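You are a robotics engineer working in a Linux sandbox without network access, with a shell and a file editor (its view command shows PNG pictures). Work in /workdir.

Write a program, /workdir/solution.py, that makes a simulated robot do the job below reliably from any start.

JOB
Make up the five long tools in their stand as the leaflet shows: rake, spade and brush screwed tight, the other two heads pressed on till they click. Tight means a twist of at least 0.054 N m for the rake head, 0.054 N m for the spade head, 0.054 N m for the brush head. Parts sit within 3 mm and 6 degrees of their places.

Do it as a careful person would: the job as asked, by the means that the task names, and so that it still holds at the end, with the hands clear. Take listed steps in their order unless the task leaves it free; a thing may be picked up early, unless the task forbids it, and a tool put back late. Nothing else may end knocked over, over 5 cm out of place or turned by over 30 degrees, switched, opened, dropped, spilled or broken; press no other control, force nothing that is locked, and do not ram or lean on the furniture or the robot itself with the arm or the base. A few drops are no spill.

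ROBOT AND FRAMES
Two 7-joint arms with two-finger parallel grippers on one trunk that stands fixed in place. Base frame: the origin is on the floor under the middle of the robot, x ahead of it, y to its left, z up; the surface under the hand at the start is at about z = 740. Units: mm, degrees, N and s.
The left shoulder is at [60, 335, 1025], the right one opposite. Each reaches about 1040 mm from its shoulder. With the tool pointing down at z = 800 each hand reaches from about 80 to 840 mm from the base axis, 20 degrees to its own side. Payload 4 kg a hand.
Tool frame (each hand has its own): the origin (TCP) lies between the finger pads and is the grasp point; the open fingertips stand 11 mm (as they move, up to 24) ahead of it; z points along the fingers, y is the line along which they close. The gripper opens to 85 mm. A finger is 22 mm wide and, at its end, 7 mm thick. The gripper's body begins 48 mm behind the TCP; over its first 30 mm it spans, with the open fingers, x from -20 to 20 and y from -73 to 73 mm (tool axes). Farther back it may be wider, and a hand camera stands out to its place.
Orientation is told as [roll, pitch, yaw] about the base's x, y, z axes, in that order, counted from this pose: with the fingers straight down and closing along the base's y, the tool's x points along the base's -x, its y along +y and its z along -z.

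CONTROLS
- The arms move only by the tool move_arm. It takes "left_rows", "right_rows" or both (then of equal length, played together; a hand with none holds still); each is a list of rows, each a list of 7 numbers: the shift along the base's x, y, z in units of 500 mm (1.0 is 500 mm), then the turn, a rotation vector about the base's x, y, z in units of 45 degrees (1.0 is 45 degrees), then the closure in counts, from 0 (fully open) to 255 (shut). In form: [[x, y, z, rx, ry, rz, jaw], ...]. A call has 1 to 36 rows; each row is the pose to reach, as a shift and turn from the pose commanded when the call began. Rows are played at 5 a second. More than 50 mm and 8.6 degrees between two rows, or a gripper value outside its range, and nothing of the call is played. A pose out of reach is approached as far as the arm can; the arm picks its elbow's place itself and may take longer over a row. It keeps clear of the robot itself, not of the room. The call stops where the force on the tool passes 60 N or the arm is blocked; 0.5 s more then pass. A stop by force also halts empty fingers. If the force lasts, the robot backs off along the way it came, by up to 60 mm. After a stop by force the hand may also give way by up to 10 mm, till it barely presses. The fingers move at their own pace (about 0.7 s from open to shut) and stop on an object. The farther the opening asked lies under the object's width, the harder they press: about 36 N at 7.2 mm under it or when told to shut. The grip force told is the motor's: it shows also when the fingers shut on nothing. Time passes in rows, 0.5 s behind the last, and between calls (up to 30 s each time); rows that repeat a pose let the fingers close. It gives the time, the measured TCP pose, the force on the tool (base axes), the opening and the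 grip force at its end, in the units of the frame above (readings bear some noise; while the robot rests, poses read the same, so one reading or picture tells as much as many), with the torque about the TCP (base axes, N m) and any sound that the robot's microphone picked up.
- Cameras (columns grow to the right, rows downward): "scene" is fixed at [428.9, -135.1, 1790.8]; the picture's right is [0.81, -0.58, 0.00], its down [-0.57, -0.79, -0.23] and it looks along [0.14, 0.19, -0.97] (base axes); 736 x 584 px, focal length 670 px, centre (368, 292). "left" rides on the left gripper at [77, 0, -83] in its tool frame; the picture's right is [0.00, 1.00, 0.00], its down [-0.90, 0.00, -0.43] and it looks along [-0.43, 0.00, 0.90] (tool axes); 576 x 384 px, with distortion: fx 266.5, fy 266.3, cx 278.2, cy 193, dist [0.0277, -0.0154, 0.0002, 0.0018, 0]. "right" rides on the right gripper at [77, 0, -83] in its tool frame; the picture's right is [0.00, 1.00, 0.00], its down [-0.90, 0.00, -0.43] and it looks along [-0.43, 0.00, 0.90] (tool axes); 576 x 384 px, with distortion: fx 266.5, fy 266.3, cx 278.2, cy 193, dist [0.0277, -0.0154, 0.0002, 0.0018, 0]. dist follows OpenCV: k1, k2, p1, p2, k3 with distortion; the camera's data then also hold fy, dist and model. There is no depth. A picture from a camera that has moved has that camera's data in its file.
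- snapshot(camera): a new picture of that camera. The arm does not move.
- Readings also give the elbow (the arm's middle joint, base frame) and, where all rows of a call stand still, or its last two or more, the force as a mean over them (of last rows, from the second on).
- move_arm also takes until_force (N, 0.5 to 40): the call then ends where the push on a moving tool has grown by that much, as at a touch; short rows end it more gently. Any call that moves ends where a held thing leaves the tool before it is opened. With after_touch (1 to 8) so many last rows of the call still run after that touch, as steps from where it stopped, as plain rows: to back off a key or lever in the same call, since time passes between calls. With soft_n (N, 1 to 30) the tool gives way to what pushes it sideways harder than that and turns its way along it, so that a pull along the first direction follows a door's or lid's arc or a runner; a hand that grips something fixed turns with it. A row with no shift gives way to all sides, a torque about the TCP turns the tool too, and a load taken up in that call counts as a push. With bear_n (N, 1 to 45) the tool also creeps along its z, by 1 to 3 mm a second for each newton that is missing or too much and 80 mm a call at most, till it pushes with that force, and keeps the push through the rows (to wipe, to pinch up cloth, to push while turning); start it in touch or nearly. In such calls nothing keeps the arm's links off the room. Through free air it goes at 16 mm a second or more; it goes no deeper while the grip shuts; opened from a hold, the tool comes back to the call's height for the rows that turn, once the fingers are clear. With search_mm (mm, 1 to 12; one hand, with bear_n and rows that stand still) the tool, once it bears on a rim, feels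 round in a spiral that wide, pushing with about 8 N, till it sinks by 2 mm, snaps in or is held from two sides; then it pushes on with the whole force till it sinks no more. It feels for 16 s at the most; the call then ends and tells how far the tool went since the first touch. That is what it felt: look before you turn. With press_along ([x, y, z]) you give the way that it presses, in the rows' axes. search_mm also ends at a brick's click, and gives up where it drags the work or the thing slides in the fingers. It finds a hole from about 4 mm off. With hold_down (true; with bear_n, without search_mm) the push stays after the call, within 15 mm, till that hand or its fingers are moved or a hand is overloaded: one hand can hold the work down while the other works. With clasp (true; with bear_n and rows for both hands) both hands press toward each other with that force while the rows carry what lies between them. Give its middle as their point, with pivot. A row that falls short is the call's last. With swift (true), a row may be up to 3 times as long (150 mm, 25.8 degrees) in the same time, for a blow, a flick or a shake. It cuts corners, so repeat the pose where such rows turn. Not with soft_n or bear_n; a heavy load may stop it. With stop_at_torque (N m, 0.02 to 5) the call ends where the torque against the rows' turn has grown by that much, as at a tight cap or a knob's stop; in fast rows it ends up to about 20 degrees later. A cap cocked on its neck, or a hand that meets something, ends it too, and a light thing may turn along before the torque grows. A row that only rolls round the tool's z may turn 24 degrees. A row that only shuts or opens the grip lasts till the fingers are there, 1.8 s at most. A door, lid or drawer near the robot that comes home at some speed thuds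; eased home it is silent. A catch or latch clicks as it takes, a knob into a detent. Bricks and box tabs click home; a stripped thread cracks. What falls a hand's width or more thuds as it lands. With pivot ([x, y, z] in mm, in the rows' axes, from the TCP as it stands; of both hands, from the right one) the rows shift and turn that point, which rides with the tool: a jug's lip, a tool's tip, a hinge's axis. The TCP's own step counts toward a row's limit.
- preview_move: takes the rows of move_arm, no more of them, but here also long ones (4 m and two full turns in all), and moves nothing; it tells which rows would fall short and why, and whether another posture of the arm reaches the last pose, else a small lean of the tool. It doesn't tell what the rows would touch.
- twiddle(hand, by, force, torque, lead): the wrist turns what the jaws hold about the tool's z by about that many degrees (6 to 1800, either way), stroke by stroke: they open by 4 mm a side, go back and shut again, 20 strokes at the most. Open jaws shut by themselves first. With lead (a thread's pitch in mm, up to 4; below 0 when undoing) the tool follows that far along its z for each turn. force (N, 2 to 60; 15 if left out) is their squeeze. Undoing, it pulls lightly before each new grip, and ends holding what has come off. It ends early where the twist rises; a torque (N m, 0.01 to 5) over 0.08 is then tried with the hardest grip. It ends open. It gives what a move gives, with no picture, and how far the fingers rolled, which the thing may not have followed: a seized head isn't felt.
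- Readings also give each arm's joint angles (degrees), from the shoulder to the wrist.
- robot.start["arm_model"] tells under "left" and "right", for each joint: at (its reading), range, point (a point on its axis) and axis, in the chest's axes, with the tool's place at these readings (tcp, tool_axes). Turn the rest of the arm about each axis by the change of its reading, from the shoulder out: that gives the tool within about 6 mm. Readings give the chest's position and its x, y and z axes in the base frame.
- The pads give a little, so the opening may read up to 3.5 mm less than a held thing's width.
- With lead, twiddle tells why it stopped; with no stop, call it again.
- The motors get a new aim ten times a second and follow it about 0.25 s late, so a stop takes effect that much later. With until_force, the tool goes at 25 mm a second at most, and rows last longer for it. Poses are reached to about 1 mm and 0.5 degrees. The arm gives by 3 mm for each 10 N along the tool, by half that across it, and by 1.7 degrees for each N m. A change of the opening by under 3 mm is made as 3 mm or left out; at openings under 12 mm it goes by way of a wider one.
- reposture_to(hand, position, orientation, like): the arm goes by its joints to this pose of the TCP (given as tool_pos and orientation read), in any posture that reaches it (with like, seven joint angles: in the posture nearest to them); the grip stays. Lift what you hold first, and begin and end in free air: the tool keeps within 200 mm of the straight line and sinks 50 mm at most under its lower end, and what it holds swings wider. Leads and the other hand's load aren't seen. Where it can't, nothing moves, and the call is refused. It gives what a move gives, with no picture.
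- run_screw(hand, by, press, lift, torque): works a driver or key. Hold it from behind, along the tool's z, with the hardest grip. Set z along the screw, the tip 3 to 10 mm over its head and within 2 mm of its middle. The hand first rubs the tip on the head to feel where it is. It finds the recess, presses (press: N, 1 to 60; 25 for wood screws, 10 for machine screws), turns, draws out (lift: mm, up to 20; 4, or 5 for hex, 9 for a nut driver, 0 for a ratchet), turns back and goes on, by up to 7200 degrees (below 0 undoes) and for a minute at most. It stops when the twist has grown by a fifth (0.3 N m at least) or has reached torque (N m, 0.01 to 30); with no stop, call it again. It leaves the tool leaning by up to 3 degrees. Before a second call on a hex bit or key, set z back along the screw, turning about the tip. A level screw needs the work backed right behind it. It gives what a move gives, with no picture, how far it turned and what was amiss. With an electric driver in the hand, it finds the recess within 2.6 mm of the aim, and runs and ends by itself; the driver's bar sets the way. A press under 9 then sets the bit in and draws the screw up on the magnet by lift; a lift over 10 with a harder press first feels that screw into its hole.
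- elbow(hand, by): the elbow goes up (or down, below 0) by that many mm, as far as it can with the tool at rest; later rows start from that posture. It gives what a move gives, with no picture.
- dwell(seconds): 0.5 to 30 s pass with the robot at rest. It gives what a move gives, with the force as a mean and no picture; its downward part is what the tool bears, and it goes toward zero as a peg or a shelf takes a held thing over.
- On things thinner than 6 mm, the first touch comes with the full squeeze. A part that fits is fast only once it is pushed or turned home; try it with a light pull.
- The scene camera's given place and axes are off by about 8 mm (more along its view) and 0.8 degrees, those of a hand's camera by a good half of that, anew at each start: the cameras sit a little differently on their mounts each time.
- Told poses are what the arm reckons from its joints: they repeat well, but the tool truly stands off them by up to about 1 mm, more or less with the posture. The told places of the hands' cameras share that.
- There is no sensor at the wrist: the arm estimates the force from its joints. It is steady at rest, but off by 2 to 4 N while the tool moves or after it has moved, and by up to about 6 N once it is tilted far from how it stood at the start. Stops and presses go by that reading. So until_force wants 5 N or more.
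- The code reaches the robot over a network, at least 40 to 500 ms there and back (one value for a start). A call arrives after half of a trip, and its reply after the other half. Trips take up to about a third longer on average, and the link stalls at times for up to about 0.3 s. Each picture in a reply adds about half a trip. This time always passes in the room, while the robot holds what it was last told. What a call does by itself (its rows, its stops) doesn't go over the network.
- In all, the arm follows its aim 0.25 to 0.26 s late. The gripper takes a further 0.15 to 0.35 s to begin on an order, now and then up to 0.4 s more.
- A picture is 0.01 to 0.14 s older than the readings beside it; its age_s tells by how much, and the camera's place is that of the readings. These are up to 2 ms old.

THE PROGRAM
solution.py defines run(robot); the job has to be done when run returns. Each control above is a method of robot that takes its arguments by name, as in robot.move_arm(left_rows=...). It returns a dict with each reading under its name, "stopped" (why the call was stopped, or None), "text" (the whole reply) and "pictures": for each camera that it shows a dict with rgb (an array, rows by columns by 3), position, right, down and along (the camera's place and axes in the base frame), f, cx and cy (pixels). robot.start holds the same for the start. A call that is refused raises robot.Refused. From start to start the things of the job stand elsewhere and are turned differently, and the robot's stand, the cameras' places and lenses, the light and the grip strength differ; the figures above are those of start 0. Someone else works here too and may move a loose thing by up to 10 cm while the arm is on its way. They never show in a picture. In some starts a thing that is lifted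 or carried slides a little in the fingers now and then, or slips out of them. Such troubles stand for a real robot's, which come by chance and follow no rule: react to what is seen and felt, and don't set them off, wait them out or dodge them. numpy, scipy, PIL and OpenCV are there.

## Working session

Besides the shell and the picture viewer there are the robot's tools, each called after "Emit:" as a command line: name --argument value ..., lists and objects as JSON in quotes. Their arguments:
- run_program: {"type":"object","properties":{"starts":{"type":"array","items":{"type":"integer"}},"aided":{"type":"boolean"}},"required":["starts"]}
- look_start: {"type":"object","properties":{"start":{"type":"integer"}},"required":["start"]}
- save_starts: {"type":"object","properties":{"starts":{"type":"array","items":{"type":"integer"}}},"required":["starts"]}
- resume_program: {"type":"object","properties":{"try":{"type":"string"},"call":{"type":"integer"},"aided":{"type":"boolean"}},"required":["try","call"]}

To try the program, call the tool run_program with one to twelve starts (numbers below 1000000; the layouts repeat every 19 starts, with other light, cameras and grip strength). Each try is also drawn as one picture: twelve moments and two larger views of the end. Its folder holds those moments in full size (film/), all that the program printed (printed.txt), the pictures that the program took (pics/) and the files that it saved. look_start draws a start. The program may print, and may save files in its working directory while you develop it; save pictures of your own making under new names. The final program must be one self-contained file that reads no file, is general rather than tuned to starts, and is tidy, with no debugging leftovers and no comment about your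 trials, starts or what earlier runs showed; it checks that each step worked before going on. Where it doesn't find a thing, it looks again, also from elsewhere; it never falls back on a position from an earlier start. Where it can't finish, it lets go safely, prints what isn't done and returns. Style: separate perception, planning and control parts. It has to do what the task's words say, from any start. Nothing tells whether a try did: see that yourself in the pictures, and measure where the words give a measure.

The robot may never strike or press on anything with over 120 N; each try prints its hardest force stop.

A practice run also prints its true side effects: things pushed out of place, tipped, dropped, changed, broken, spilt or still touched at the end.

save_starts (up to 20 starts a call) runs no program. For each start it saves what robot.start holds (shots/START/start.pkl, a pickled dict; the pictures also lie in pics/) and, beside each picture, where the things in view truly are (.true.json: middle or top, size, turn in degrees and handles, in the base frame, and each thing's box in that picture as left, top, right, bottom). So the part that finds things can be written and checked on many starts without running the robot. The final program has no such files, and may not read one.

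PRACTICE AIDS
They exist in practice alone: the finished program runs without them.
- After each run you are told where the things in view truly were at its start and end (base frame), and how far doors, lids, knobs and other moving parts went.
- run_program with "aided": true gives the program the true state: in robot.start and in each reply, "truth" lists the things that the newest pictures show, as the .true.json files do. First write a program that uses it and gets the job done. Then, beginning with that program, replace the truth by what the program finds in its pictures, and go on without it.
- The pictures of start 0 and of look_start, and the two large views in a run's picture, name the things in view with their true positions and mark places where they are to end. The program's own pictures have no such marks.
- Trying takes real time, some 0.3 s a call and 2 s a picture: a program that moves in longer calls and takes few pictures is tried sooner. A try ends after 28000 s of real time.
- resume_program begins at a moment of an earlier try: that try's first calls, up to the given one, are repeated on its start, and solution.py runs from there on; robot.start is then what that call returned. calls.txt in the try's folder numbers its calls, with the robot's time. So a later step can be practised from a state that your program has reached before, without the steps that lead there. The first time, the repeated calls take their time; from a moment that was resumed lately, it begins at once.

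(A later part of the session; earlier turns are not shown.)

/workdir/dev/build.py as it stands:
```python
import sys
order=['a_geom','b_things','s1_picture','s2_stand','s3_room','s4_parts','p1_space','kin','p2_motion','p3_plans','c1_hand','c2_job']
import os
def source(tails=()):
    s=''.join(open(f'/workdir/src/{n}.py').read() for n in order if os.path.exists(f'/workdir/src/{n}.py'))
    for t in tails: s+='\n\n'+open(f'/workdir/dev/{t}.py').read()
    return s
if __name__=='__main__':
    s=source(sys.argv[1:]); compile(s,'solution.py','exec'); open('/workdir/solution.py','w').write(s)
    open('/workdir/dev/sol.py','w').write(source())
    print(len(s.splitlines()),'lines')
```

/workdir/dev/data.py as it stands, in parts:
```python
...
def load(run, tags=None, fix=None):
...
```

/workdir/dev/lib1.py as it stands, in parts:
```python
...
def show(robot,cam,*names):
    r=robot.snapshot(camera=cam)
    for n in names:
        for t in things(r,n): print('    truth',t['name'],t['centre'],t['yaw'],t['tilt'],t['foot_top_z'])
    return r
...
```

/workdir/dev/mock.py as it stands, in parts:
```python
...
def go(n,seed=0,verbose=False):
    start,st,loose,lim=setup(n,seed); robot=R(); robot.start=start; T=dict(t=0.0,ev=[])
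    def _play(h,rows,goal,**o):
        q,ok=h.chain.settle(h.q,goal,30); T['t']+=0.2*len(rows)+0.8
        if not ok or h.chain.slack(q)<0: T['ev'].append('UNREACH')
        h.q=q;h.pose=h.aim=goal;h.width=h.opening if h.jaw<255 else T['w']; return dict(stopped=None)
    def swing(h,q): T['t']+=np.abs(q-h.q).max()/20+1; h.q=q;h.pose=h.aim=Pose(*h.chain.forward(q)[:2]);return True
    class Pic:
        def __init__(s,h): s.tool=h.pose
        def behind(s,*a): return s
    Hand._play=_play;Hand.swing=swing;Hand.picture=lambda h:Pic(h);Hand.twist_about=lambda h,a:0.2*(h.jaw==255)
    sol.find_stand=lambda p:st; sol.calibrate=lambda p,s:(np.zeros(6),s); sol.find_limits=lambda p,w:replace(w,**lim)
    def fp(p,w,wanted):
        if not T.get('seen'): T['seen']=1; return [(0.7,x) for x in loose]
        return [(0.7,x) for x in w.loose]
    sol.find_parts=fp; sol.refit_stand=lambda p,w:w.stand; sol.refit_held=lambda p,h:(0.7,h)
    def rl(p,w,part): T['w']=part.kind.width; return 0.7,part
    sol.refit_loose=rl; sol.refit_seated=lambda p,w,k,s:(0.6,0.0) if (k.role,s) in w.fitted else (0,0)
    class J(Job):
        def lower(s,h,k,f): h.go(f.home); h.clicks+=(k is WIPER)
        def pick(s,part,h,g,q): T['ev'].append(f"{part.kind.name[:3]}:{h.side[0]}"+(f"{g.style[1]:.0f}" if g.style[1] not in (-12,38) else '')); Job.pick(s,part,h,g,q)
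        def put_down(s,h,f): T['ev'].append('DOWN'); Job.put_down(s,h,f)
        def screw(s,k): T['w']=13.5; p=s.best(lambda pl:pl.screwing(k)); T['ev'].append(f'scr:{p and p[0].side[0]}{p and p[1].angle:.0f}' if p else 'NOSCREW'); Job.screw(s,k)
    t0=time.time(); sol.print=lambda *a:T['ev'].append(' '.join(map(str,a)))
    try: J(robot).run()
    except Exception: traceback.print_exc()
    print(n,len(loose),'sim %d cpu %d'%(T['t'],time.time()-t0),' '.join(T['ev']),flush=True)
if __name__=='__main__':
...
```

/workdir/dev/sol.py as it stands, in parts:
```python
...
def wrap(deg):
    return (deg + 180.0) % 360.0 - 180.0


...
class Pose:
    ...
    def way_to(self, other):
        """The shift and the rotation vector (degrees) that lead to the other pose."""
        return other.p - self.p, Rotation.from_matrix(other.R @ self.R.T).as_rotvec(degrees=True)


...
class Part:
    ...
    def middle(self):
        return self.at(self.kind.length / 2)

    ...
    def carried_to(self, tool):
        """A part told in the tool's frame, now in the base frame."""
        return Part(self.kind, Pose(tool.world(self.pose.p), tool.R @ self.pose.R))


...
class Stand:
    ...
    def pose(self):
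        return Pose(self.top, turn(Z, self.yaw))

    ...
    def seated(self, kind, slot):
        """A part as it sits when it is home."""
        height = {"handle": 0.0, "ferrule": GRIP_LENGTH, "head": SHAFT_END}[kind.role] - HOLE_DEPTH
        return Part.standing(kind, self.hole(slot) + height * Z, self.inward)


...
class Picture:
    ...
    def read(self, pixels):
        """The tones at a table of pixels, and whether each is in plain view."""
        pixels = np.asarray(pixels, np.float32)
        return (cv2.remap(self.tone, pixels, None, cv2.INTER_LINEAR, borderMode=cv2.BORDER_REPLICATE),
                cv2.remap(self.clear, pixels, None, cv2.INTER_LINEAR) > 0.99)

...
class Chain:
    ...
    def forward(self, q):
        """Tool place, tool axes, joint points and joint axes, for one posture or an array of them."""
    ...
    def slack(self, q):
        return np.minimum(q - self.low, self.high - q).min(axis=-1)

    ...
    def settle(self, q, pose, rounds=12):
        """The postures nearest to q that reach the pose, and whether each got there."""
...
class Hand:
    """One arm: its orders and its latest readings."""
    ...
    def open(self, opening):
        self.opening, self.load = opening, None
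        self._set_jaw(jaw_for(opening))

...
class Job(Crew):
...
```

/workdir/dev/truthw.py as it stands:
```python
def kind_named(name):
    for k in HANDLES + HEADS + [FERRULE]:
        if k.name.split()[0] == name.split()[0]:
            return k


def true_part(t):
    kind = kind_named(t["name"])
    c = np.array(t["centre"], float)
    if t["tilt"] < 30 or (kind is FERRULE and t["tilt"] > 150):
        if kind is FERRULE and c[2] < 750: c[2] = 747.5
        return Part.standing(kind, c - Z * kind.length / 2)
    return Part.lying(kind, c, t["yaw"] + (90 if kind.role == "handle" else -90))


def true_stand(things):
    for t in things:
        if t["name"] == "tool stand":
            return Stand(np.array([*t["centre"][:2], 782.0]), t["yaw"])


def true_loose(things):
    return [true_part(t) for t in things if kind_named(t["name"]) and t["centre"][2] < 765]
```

```bash
cd /workdir/dev; cat data.py; ls ../runs; ls ../runs/023_start0 | head -20; ls ../runs/023_start0/pics | head -5; head -c 600 ../runs/023_start0/calls.txt; cat res1.py | head -30 | cut -c1-200
```

```text
from sol import *
import sol, pickle, glob, os, sys, time
exec(open('/workdir/dev/truthw.py').read())
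def undump(d):
    return None if d is None else Part([k for k in HANDLES+HEADS+[FERRULE] if k.name==d[0]][0], Pose(d[1], d[2]))
def load(run, tags=None, fix=None):
    L=pickle.load(open(f'{run}/log.pkl','rb'))
    files=[f for f in sorted(glob.glob(f'{run}/pics/*.png'),key=lambda f:int(os.path.basename(f).split('_')[0])) if not os.path.basename(f).startswith('000')]
    out=[]
    for i,(e,f) in enumerate(zip(L,files)):
        if 'data' not in e or (tags and e['tag'] not in tags): continue
        rgb=cv2.imread(f)[...,::-1]
        p=Picture(dict(e['data'],rgb=rgb),Pose(e['p'],e['R']),e['width'],e['fix'] if fix is None else fix[e['side']])
        p.e,p.truth,p.rgb,p.side,p.file,p.index=e,e['truth'],rgb,e['side'],f,i
        out.append(p)
    return out
def things(pics): return list({(t['name'],tuple(t['centre'])):t for p in pics for t in p.truth}.values())
def rgb_of(tone): return (np.exp(tone)-16).clip(0,255).astype(np.uint8)
def wr(name,im): cv2.imwrite('/workdir/dev/'+name,np.ascontiguousarray(im[...,::-1]))
def patch(p,c,yaw,w,h,res):
    a=np.arange(-w/2,w/2,res);b=np.arange(-h/2,h/2,res)
    P=Pose(np.array(c,float),turn(Z,yaw)).world(np.stack(np.broadcast_arrays(a[None,:],-b[:,None],0.0),-1))
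    t,ok=p.sample(P);return rgb_of(t),ok
def tile(ims,cols):
    H=max(i.shape[0] for i in ims);W=max(i.shape[1] for i in ims);rows=-(-len(ims)//cols)
    M=np.zeros((rows*H,cols*W,3),np.uint8)
    for k,i in enumerate(ims): M[k//cols*H:k//cols*H+i.shape[0],k%cols*W:k%cols*W+i.shape[1]]=i
    return M
def label(im,text,sc=0.4):
    im=np.ascontiguousarray(im);cv2.putText(im,str(text),(2,11),0,sc,(255,0,255),1);return im
002_start13
003_start0
004_start0
005_start0
006_start0
007_start0
008_start0
009_start0
010_start0
011_start0
012_start0
013_start0
014_start0
015_start0
016_start0
017_start0
018_start0
019_start0
020_start0
021_start0
022_start1
022_start10
022_start11
022_start12
022_start2
022_start3
022_start4
022_start5
022_start6
022_start7
022_start8
022_start9
023_start0
calls.txt
film
film.png
log.pkl
pics
printed.txt
solution.py
456_right.json
456_right.png
462_right.json
462_right.png
470_right.json
1 2.9 s reposture_to
2 5.5 s reposture_to
3 8.5 s reposture_to
4 11.4 s reposture_to
5 14.7 s reposture_to
6 18.0 s reposture_to
7 21.3 s reposture_to
8 24.5 s reposture_to
9 26.5 s reposture_to
10 28.9 s reposture_to
11 30.1 s dwell
12 30.3 s snapshot
13 32.8 s reposture_to
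14 34.9 s reposture_to
15 36.1 s dwell
16 36.4 s snapshot
17 39.9 s reposture_to
18 41.1 s dwell
19 41.4 s snapshot
20 44.5 s reposture_to
21 47.4 s reposture_to
22 50.6 s reposture_to
23 53.2 s reposture_to
24 56.3 s reposture_to
25 59.2 s reposture_to
26 60.4 s dwell
27 60.6 s snapshot
28 63.2 s reposture_to
29 64.5 s dwARM=b'\x80\x04\x95\xad\x06\x00\x00\x00\x00\x00\x00}\x94(\x8c\x04left\x94}\x94(\x8c\x02at\x94]\x94(G@\x13(\xf5\xc2\x8f\\)G@@tz\xe1G\xae\x14G\xc0A\x02\x8f\\(\xf5\xc3G@Q\xc7\xae\x14z\xe1HG@1\xe8\xf5\xc2\
SAVED=b'\x80\x04\x95a\x04\x00\x00\x00\x00\x00\x00}\x94(\x8c\x05loose\x94]\x94(\x8c\x05spade\x94\x8c\x16numpy._core.multiarray\x94\x8c\x0c_reconstruct\x94\x93\x94\x8c\x05numpy\x94\x8c\x07ndarray\x94\x9

def undump(d):
    return None if d is None else Part([k for k in HANDLES+HEADS+[FERRULE] if k.name==d[0]][0], Pose(d[1], d[2]))
Fitting.sighting = property(lambda self: self.above.shifted(8.0 * Z + 30.0 * self.away + 30.0 * np.cross(Z, self.away)))
def _run(self):
    e = pickle.loads(SAVED)
    self.world = World(*e["limits"], stand=Stand(*e["stand"]), loose=[undump(d) for d in e["loose"]], fitted=e["fitted"] | {("head", 0)})
    h = self.busy = self.right
    h.jaw, h.opening = 185.0, 23.5
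    h.go(h.aim.shifted(-60 * heading(self.world.stand.inward) + 15 * Z), step=15.0)
    self.inspect(h, RAKE, 0)
    self.screw(RAKE, self.world.stand.seated(RAKE, 0).pose.p + [-0.5, -0.6, 0])
    self.inspect(h, RAKE, 0)
    for kind in (SPADE, BRUSH):
        self.fit(kind, kind.slot)
Job.run = _run
_run1 = run
def run(robot):
    robot.start["arm_model"] = robot.start.get("arm_model") or pickle.loads(ARM)
    _run1(robot)
```

```bash
cd /workdir/dev; cat > logtail.py <<'E'
import pickle, sys, time, traceback, json
LOG, CALLS, STATE, SNAPS = [], [], {"t": 0.0}, []
_T0 = time.process_time()
_TRACE = open("trace.txt", "w")
_print = print


def note(*what):
    _print(f"[{STATE['t']:.0f}s c{len(CALLS)} p{len(LOG)}]", *what, file=_TRACE, flush=True)


def print(*what):
    note("PRINT", *what)
    _print(f"{STATE['t']:.0f}", *[str(w)[:300] for w in what])


def dump(part):
    return None if part is None else (part.kind.name, part.pose.p, part.pose.R)


class Spy:
    def __init__(self, robot):
        self.robot, self.start, self.Refused = robot, robot.start, robot.Refused

    def __getattr__(self, name):
        def call(**k):
            try:
                reply = getattr(self.robot, name)(**k)
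            except self.Refused as e:
                CALLS.append(dict(name=name, args=k, refused=str(e)))
                note("   refused", name, str(e)[:200])
                raise
            STATE["t"], STATE["reply"] = reply.get("time_s", STATE["t"]), reply
            CALLS.append(dict(name=name, args=k, reply={a: b for a, b in reply.items() if a not in ("pictures", "truth")}))
            if reply.get("heard"): note("   heard", reply["heard"])
            if reply.get("stopped") and "until_force" not in k: note("   STOPPED", name, reply["stopped"])
            return reply
        return call


_picture0 = Hand.picture


def _picture(self):
    pic = _picture0(self)
    reply = STATE["reply"]
    data = reply["pictures"][self.side]
    pic.truth = reply.get("truth", [])
    names = [f.name for f in traceback.extract_stack()[:-1] if not f.name.startswith("<") and f.name not in ("look", "looks", "g")]
    f, w = sys._getframe(1), STATE["job"].world
    LOG.append(dict(tag=names[-1], side=self.side, data={k: v for k, v in data.items() if k != "rgb"}, p=self.pose.p, R=self.pose.R,
                    width=self.width, truth=pic.truth, fix=self.camera_fix, load=dump(self.load), task=STATE.get("task"), call=len(CALLS),
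                    part=dump(f.f_locals.get("part")) if isinstance(f.f_locals.get("part"), Part) else None,
                    loose=[dump(p) for p in w.loose], fitted=set(w.fitted),
                    stand=None if w.stand is None else (w.stand.top, w.stand.yaw), limits=(w.front, w.wall, w.border, w.leaflet)))
    return pic


Hand.picture = _picture


def snap():
    job = STATE["job"]; w = job.world
    SNAPS.append(dict(call=len(CALLS), loose=[dump(p) for p in w.loose], fitted=set(w.fitted), stand=(w.stand.top, w.stand.yaw),
                      limits=(w.front, w.wall, w.border, w.leaflet), done=[(k.name, s) for k, s in job.done], busy=job.busy and job.busy.side,
                      hands={h.side: dict(jaw=h.jaw, opening=h.opening, camera_fix=h.camera_fix) for h in job.hands}))


def traced(cls, name, show=lambda *a: "", after=None):
    f = getattr(cls, name)
    def g(self, *a, **k):
        if name == "make_up": STATE["task"] = (a[0].name, a[1]); snap()
        if show: note(name, show(*a), f"cpu {time.process_time() - _T0:.0f}" if name in ("make_up", "take_stock", "clear_the_way") else "")
        r = f(self, *a, **k)
        if after: note("  ", name, "->", after(self, r, *a))
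        return r
    setattr(cls, name, g)


def nearest(part, truth):
    ts = [t for t in truth if t["name"].split()[0] == part.kind.name.split()[0]]
    if not ts: return "no truth"
    t = min(ts, key=lambda t: np.linalg.norm(t["centre"] - part.middle))
    return f"err {(part.middle - t['centre']).round(1)} tilt {t['tilt']}"


def seen_by(name, show):
    f = globals()[name]
    def g(*a, **k):
        r = f(*a, **k)
        note("    ", name, show(r, *a))
        return r
    globals()[name] = g


def stand_err(stand, truth):
    ts = [t for t in truth if t["name"] == "tool stand"]
    return "none" if stand is None else "" if not ts else f"err {(stand.top[:2] - ts[0]['centre'][:2]).round(1)} z {stand.top[2]:.1f} yaw {wrap(stand.yaw - ts[0]['yaw']):.1f}"


seen_by("refit_loose", lambda r, pic, w, part: f"q {r[0]:.2f} moved {(r[1].middle - part.middle).round(1)} {nearest(r[1], pic.truth)}")
seen_by("refit_held", lambda r, pic, held: f"q {r[0]:.2f} moved {(r[1].pose.p - held.pose.p).round(1)} {np.linalg.norm(held.pose.way_to(r[1].pose)[1]):.1f}deg w {pic.opening} {nearest(r[1].carried_to(pic.tool), pic.truth)}")
seen_by("refit_stand", lambda r, pic, w: stand_err(r, pic.truth))
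seen_by("refit_seated", lambda r, pic, w, kind, slot: f"q {r[0]:.2f} h {r[1]:.1f} true {nearest(w.stand.seated(kind, slot), pic.truth)}")
seen_by("calibrate", lambda r, pics, stand: "none" if r is None else f"{len(pics)} pics fix {r[0].round(1)} {stand_err(r[1], pics[-1].truth)}")
seen_by("find_limits", lambda w, *a: f"front {w.front} wall {w.wall} border {w.border} leaflet {w.leaflet[0].round()} {w.leaflet[1:]}")
seen_by("find_parts", lambda r, pics, w, wanted: f"{len(r)}/{len(wanted)} " + " ".join(
    f"{p.kind.name[:3]}:{q:.2f}" + ("" if min([np.linalg.norm(p.middle - t['centre']) for pic in pics for t in pic.truth if t['name'][:3] == p.kind.name[:3]] or [0]) < 8 else "(WRONG)") for q, p in r))
traced(Job, "make_up", lambda kind, slot: f"{kind.name} {slot}")
traced(Job, "fit", lambda hand, kind, slot: f"{kind.name} {slot}")
traced(Job, "pick", lambda part, hand, grasp, *a: f"{part.kind.name} {part.middle.round()} {hand.side} {np.round(grasp.style).tolist()}")
for _name in ("put_down", "screw", "press_on_top", "survey", "take_stock", "clear_the_way", "finish"):
    traced(Job, _name)
traced(Hand, "sink", None, lambda h, r, depth, force, *a: f"{'touch' if r else 'free'} of {depth:.1f} at {force} N: tcp {h.pose.p} f {h.force} w {h.width}"
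       + ("" if h.load is None else f" base z {h.load.carried_to(h.pose).pose.p[2]:.1f}"))
_swing0 = Hand.swing


def _swing(self, q):
    ok = _swing0(self, q)
    if ok and np.abs(self.q - q).max() > 15: note("   other posture", self.side, self.q.round(), q.round())
    return ok


Hand.swing = _swing
_init0 = Job.__init__


def _init(self, robot):
    STATE["job"] = self
    _init0(self, robot)


Job.__init__ = _init
_run0 = run


def run(robot):
    try:
        _run0(Spy(robot))
    except Exception:
        _print(traceback.format_exc()[-1500:])
    finally:
        print(f"end, cpu {time.process_time() - _T0:.0f}, {len(LOG)} pictures")
        pickle.dump(LOG, open("log.pkl", "wb"))
        pickle.dump((CALLS, SNAPS, robot.start.get("arm_model")), open("calls.pkl", "wb"))
E
python - <<'E'
s=open('/workdir/dev/mock.py').read()
s=s.replace('''        q,ok=h.chain.settle(h.q,goal,30); T['t']+=0.2*len(rows)+0.8
        if not ok or h.chain.slack(q)<0: T['ev'].append('UNREACH')
''','''        q,ok=h.chain.settle(T.get('q'+h.side,h.q),goal,30); T['t']+=0.2*len(rows)+0.8
        if (not ok or h.chain.slack(q)<0) and T['ev'][-1:]!=['UNREACH']: T['ev'].append('UNREACH')
''')
s=s.replace("h.q=q;h.pose=h.aim=Pose(*h.chain.forward(q)[:2]);return True","h.q=T['q'+h.side]=q;h.pose=h.aim=Pose(*h.chain.forward(q)[:2]);return True")
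s=s.replace("' '.join(T['ev']),flush=True)","' '.join(T['ev']).replace('Setback: ','!').replace('All five tools are made up.','OK')[:330],flush=True)")
open('/workdir/dev/mock.py','w').write(s)
E
python build.py logtail; python -c "
import sys; sys.path.insert(0,'/workdir'); import os; os.chdir('/tmp'); import solution"
```

```text
2028 lines
```

Emit:
run_program --starts '[0,1,2,3]' --aided true

```text
start 0: the program ran to its end; ended at 2048 s after 1175 calls; force stops 0; side effects: tool handle0 on the floor; tool ferrule0 on the floor; tool head0 on the floor; picture: runs/024_start0/film.png
truly, at the start (base frame, mm): tool stand middle [697.0, -33.0, 761.0], turned -96.0 degrees; red tool handle middle [540.0, -37.0, 748.0], turned -94.0 degrees; ferrule middle [721.0, 176.0, 747.0], turned -27.0 degrees; yellow tool handle middle [529.0, 101.0, 748.0], turned -86.0 degrees; ferrule middle [782.0, 318.0, 747.0], turned -53.0 degrees; green tool handle middle [520.0, -84.0, 748.0], turned -92.0 degrees; ferrule middle [431.0, 9.0, 747.0], turned -123.0 degrees; blue tool handle middle [533.0, 58.0, 748.0], turned -85.0 degrees; ferrule middle [622.0, 143.0, 747.0], turned -64.0 degrees; white tool handle middle [545.0, 0.0, 748.0], turned -90.0 degrees; ferrule middle [553.0, 227.0, 747.0], turned 42.0 degrees; rake head middle [797.0, -1.0, 745.0], turned 146.0 degrees; spade head middle [652.0, -228.0, 745.0], turned 94.0 degrees; brush head middle [572.0, -188.0, 747.0], turned 147.0 degrees; tamper head middle [689.0, -328.0, 751.0], turned 179.0 degrees; wiper head middle [544.0, -318.0, 748.0], turned 98.0 degrees
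truly, at the end (base frame, mm): tool stand middle [697.0, -33.0, 761.0], turned -96.0 degrees; red tool handle middle [444.0, -225.0, 8.0], turned 99.0 degrees; yellow tool handle middle [710.0, 21.0, 830.0], turned -97.0 degrees; ferrule middle [694.0, -144.0, 837.0], turned -89.0 degrees; green tool handle middle [705.0, -34.0, 830.0], turned -96.0 degrees; ferrule middle [705.0, -35.0, 837.0], turned -145.0 degrees; blue tool handle middle [699.0, -89.0, 830.0], turned -96.0 degrees; ferrule middle [710.0, 21.0, 837.0], turned -85.0 degrees; white tool handle middle [694.0, -143.0, 830.0], turned -96.0 degrees; ferrule middle [699.0, -89.0, 837.0], turned 7.0 degrees; rake head middle [350.0, -240.0, 7.0], turned -80.0 degrees; spade head middle [479.0, -228.0, 745.0], turned 88.0 degrees; brush head middle [572.0, -188.0, 747.0], turned 147.0 degrees; tamper head middle [689.0, -328.0, 751.0], turned 179.0 degrees; wiper head middle [544.0, -318.0, 748.0], turned 98.0 degrees
741 Setback: the right hand did not get where it should.
935 Setback: the fingers did not get the spade as they should.
1086 Setback: the right hand did not get where it should.
1334 Setback: the spade did not go in.
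1596 Setback: the spade did not go in.
1669 Setback: the left arm found no way.
1735 Setback: the rake is not where it was.
1796 Setback: the rake is not where it was.
1967 Setback: the spade did not get tight.
2041 Setback: the rake is not where it was.
2041 Giving up.
2048 Not done: the rake at the red dot, the spade at the yellow dot, the brush at the green dot, the tamper at the blue dot, the wiper at the white dot.
2048 end, cpu 96, 198 pictures

start 1: the program ran to its end; ended at 1827 s after 924 calls; force stops 0; side effects: none; picture: runs/024_start1/film.png
truly, at the start (base frame, mm): tool stand middle [724.0, 23.0, 761.0], turned -93.0 degrees; red tool handle middle [489.0, -15.0, 748.0], turned -91.0 degrees; ferrule middle [538.0, 200.0, 747.0], turned 92.0 degrees; yellow tool handle middle [486.0, 142.0, 748.0], turned -94.0 degrees; ferrule middle [564.0, 257.0, 747.0], turned -106.0 degrees; green tool handle middle [495.0, -50.0, 748.0], turned -90.0 degrees; ferrule middle [690.0, 238.0, 747.0], turned -83.0 degrees; blue tool handle middle [468.0, 96.0, 748.0], turned -96.0 degrees; ferrule middle [638.0, 104.0, 747.0], turned 179.0 degrees; white tool handle middle [510.0, 43.0, 748.0], turned -84.0 degrees; ferrule middle [640.0, -71.0, 747.0], turned -22.0 degrees; rake head middle [487.0, -102.0, 745.0], turned -141.0 degrees; spade head middle [617.0, -10.0, 745.0], turned -105.0 degrees; brush head middle [587.0, -92.0, 747.0], turned 125.0 degrees; tamper head middle [731.0, -260.0, 751.0], turned -74.0 degrees; wiper head middle [476.0, -284.0, 748.0], turned 119.0 degrees
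truly, at the end (base frame, mm): tool stand middle [724.0, 23.0, 761.0], turned -93.0 degrees; red tool handle middle [739.0, 132.0, 830.0], turned -95.0 degrees; ferrule middle [729.0, -32.0, 837.0], turned 58.0 degrees; yellow tool handle middle [736.0, 77.0, 830.0], turned -96.0 degrees; ferrule middle [727.0, -87.0, 837.0], turned -140.0 degrees; green tool handle middle [732.0, 22.0, 830.0], turned -96.0 degrees; ferrule middle [735.0, 78.0, 837.0], turned -118.0 degrees; blue tool handle middle [729.0, -32.0, 830.0], turned -93.0 degrees; ferrule middle [739.0, 133.0, 837.0], turned 175.0 degrees; white tool handle middle [726.0, -87.0, 830.0], turned -93.0 degrees; ferrule middle [732.0, 23.0, 837.0], turned -29.0 degrees; rake head middle [739.0, 132.0, 922.0], turned 84.0 degrees; spade head middle [736.0, 77.0, 926.0], turned 81.0 degrees; brush head middle [732.0, 22.0, 920.0], turned -176.0 degrees; tamper head middle [729.0, -32.0, 921.0], turned 179.0 degrees; wiper head middle [726.0, -87.0, 927.0], turned 87.0 degrees
1550 Setback: the tamper is not home.
1623 Setback: the tamper is not home.
1766 Setback: the wiper is not home.
1827 Not done: the wiper at the white dot.
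^^^^^^^^^^^^^^^^^^^^^^^^^^^^^^^^^^^^^^^
  File "solution.py", line 1666, in persist
    (recover or self.take_stock)()
    ~~~~~~~~~~~~~~~~~~~~~~~~~~~~^^
  File "solution.py", line 1956, in g
    r = f(self, *a, **k)
  File "solution.py", line 1692, in take_stock
    self.locate_parts(views[self.left] + views[self.right])
    ~~~~~~~~~~~~~~~~~^^^^^^^^^^^^^^^^^^^^^^^^^^^^^^^^^^^^^^
  File "solution.py", line 1551, in locate_parts
    found = find_parts(pictures, self.world, wanted)
  File "solution.py", line 1972, in g
    r = f(*a, **k)
  File "solution.py", line 727, in find_parts
    chosen = linear_sum_assignment(np.reshape([[fit[0] ** 2 for fit in row] for row in table], (len(wanted), -1)), True)
                                   ~~~~~~~~~~^^^^^^^^^^^^^^^^^^^^^^^^^^^^^^^^^^^^^^^^^^^^^^^^^^^^^^^^^^^^^^^^^^^^
    return _wrapfunc(a, 'reshape', shape, order=order)
    return _wrapit(obj, method, *args, **kwds)
    result = getattr(arr, method)(*args, **kwds)
ValueError: cannot reshape array of size 0 into shape (0,newaxis)

1827 end, cpu 33, 102 pictures

start 2: the program ran to its end; ended at 1617 s after 864 calls; force stops 0; side effects: none; picture: runs/024_start2/film.png
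truly, at the start (base frame, mm): tool stand middle [714.0, 27.0, 761.0], turned -103.0 degrees; red tool handle middle [522.0, -60.0, 748.0], turned -88.0 degrees; ferrule middle [441.0, 23.0, 747.0], turned -166.0 degrees; yellow tool handle middle [538.0, 102.0, 748.0], turned -95.0 degrees; ferrule middle [532.0, 279.0, 747.0], turned -116.0 degrees; green tool handle middle [545.0, -100.0, 748.0], turned -90.0 degrees; ferrule middle [700.0, 294.0, 747.0], turned -55.0 degrees; blue tool handle middle [546.0, 45.0, 748.0], turned -80.0 degrees; ferrule middle [454.0, 221.0, 747.0], turned 166.0 degrees; white tool handle middle [545.0, -14.0, 748.0], turned -90.0 degrees; ferrule middle [617.0, 282.0, 747.0], turned -66.0 degrees; rake head middle [608.0, -155.0, 745.0], turned 174.0 degrees; spade head middle [512.0, -315.0, 745.0], turned 27.0 degrees; brush head middle [706.0, -412.0, 747.0], turned 68.0 degrees; tamper head middle [761.0, -256.0, 751.0], turned 84.0 degrees; wiper head middle [647.0, -303.0, 748.0], turned -77.0 degrees
truly, at the end (base frame, mm): tool stand middle [714.0, 27.0, 761.0], turned -103.0 degrees; red tool handle middle [747.0, 132.0, 830.0], turned -103.0 degrees; ferrule middle [722.0, 25.0, 837.0], turned -179.0 degrees; yellow tool handle middle [735.0, 78.0, 830.0], turned -105.0 degrees; ferrule middle [710.0, -28.0, 837.0], turned -129.0 degrees; green tool handle middle [722.0, 25.0, 830.0], turned -105.0 degrees; ferrule middle [747.0, 133.0, 837.0], turned -68.0 degrees; blue tool handle middle [709.0, -29.0, 830.0], turned -103.0 degrees; ferrule middle [697.0, -82.0, 837.0], turned 153.0 degrees; white tool handle middle [696.0, -82.0, 830.0], turned -103.0 degrees; ferrule middle [734.0, 79.0, 837.0], turned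 -111.0 degrees; rake head middle [747.0, 132.0, 922.0], turned 80.0 degrees; spade head middle [735.0, 78.0, 926.0], turned 80.0 degrees; brush head middle [722.0, 25.0, 920.0], turned 174.0 degrees; tamper head middle [709.0, -28.0, 921.0], turned 167.0 degrees; wiper head middle [697.0, -82.0, 923.0], turned 77.0 degrees
1412 Setback: the tamper is not home.
1477 Setback: the tamper is not home.
1617 All five tools are made up.
1617 end, cpu 33, 95 pictures

start 3: the program ran to its end; ended at 1248 s after 732 calls; force stops 0; side effects: none; picture: runs/024_start3/film.png
truly, at the start (base frame, mm): tool stand middle [659.0, 61.0, 761.0], turned -101.0 degrees; red tool handle middle [493.0, 50.0, 748.0], turned -80.0 degrees; ferrule middle [559.0, 241.0, 747.0], turned 118.0 degrees; yellow tool handle middle [487.0, 191.0, 748.0], turned -96.0 degrees; ferrule middle [619.0, 311.0, 747.0], turned 87.0 degrees; green tool handle middle [492.0, -16.0, 748.0], turned -91.0 degrees; ferrule middle [526.0, 419.0, 747.0], turned -45.0 degrees; blue tool handle middle [481.0, 148.0, 748.0], turned -92.0 degrees; ferrule middle [455.0, 365.0, 747.0], turned 161.0 degrees; white tool handle middle [466.0, 101.0, 748.0], turned -93.0 degrees; ferrule middle [560.0, 286.0, 747.0], turned -10.0 degrees; rake head middle [545.0, -148.0, 745.0], turned 50.0 degrees; spade head middle [701.0, -166.0, 745.0], turned -72.0 degrees; brush head middle [702.0, -254.0, 747.0], turned -170.0 degrees; tamper head middle [473.0, -87.0, 751.0], turned 103.0 degrees; wiper head middle [628.0, -201.0, 748.0], turned 31.0 degrees
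truly, at the end (base frame, mm): tool stand middle [659.0, 61.0, 761.0], turned -101.0 degrees; red tool handle middle [688.0, 168.0, 830.0], turned -101.0 degrees; ferrule middle [559.0, 241.0, 747.0], turned 118.0 degrees; yellow tool handle middle [677.0, 113.0, 830.0], turned -101.0 degrees; ferrule middle [619.0, 311.0, 747.0], turned 87.0 degrees; green tool handle middle [666.0, 60.0, 830.0], turned -101.0 degrees; ferrule middle [526.0, 419.0, 747.0], turned -45.0 degrees; blue tool handle middle [655.0, 5.0, 830.0], turned -101.0 degrees; ferrule middle [455.0, 365.0, 747.0], turned 161.0 degrees; white tool handle middle [573.0, -46.0, 776.0], turned 96.0 degrees; ferrule middle [560.0, 286.0, 747.0], turned -10.0 degrees; rake head middle [545.0, -148.0, 745.0], turned 50.0 degrees; spade head middle [701.0, -166.0, 745.0], turned -72.0 degrees; brush head middle [702.0, -254.0, 747.0], turned -170.0 degrees; tamper head middle [471.0, -87.0, 752.0], turned 157.0 degrees; wiper head middle [628.0, -201.0, 748.0], turned 31.0 degrees
395 Setback: the stand is not where it was.
398 Setback: the right arm was stopped on its way.
566 Setback: the white handle is nowhere to be seen.
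609 Setback: the stand is not where it was.
774 Setback: the white handle is nowhere to be seen.
818 Setback: the stand is not where it was.
984 Setback: the white handle is nowhere to be seen.
1027 Setback: the stand is not where it was.
1192 Setback: the white handle is nowhere to be seen.
1236 Setback: the stand is not where it was.
1236 Giving up.
1248 Not done: the white handle at the white dot, the ferrule at the red dot, the ferrule at the yellow dot, the ferrule at the green dot, the ferrule at the blue dot, the ferrule at the white dot, the rake at the red dot, the spade at the yellow dot, the brush at the green dot, the tamper at the blue do
1248 end, cpu 133, 154 pictures
```

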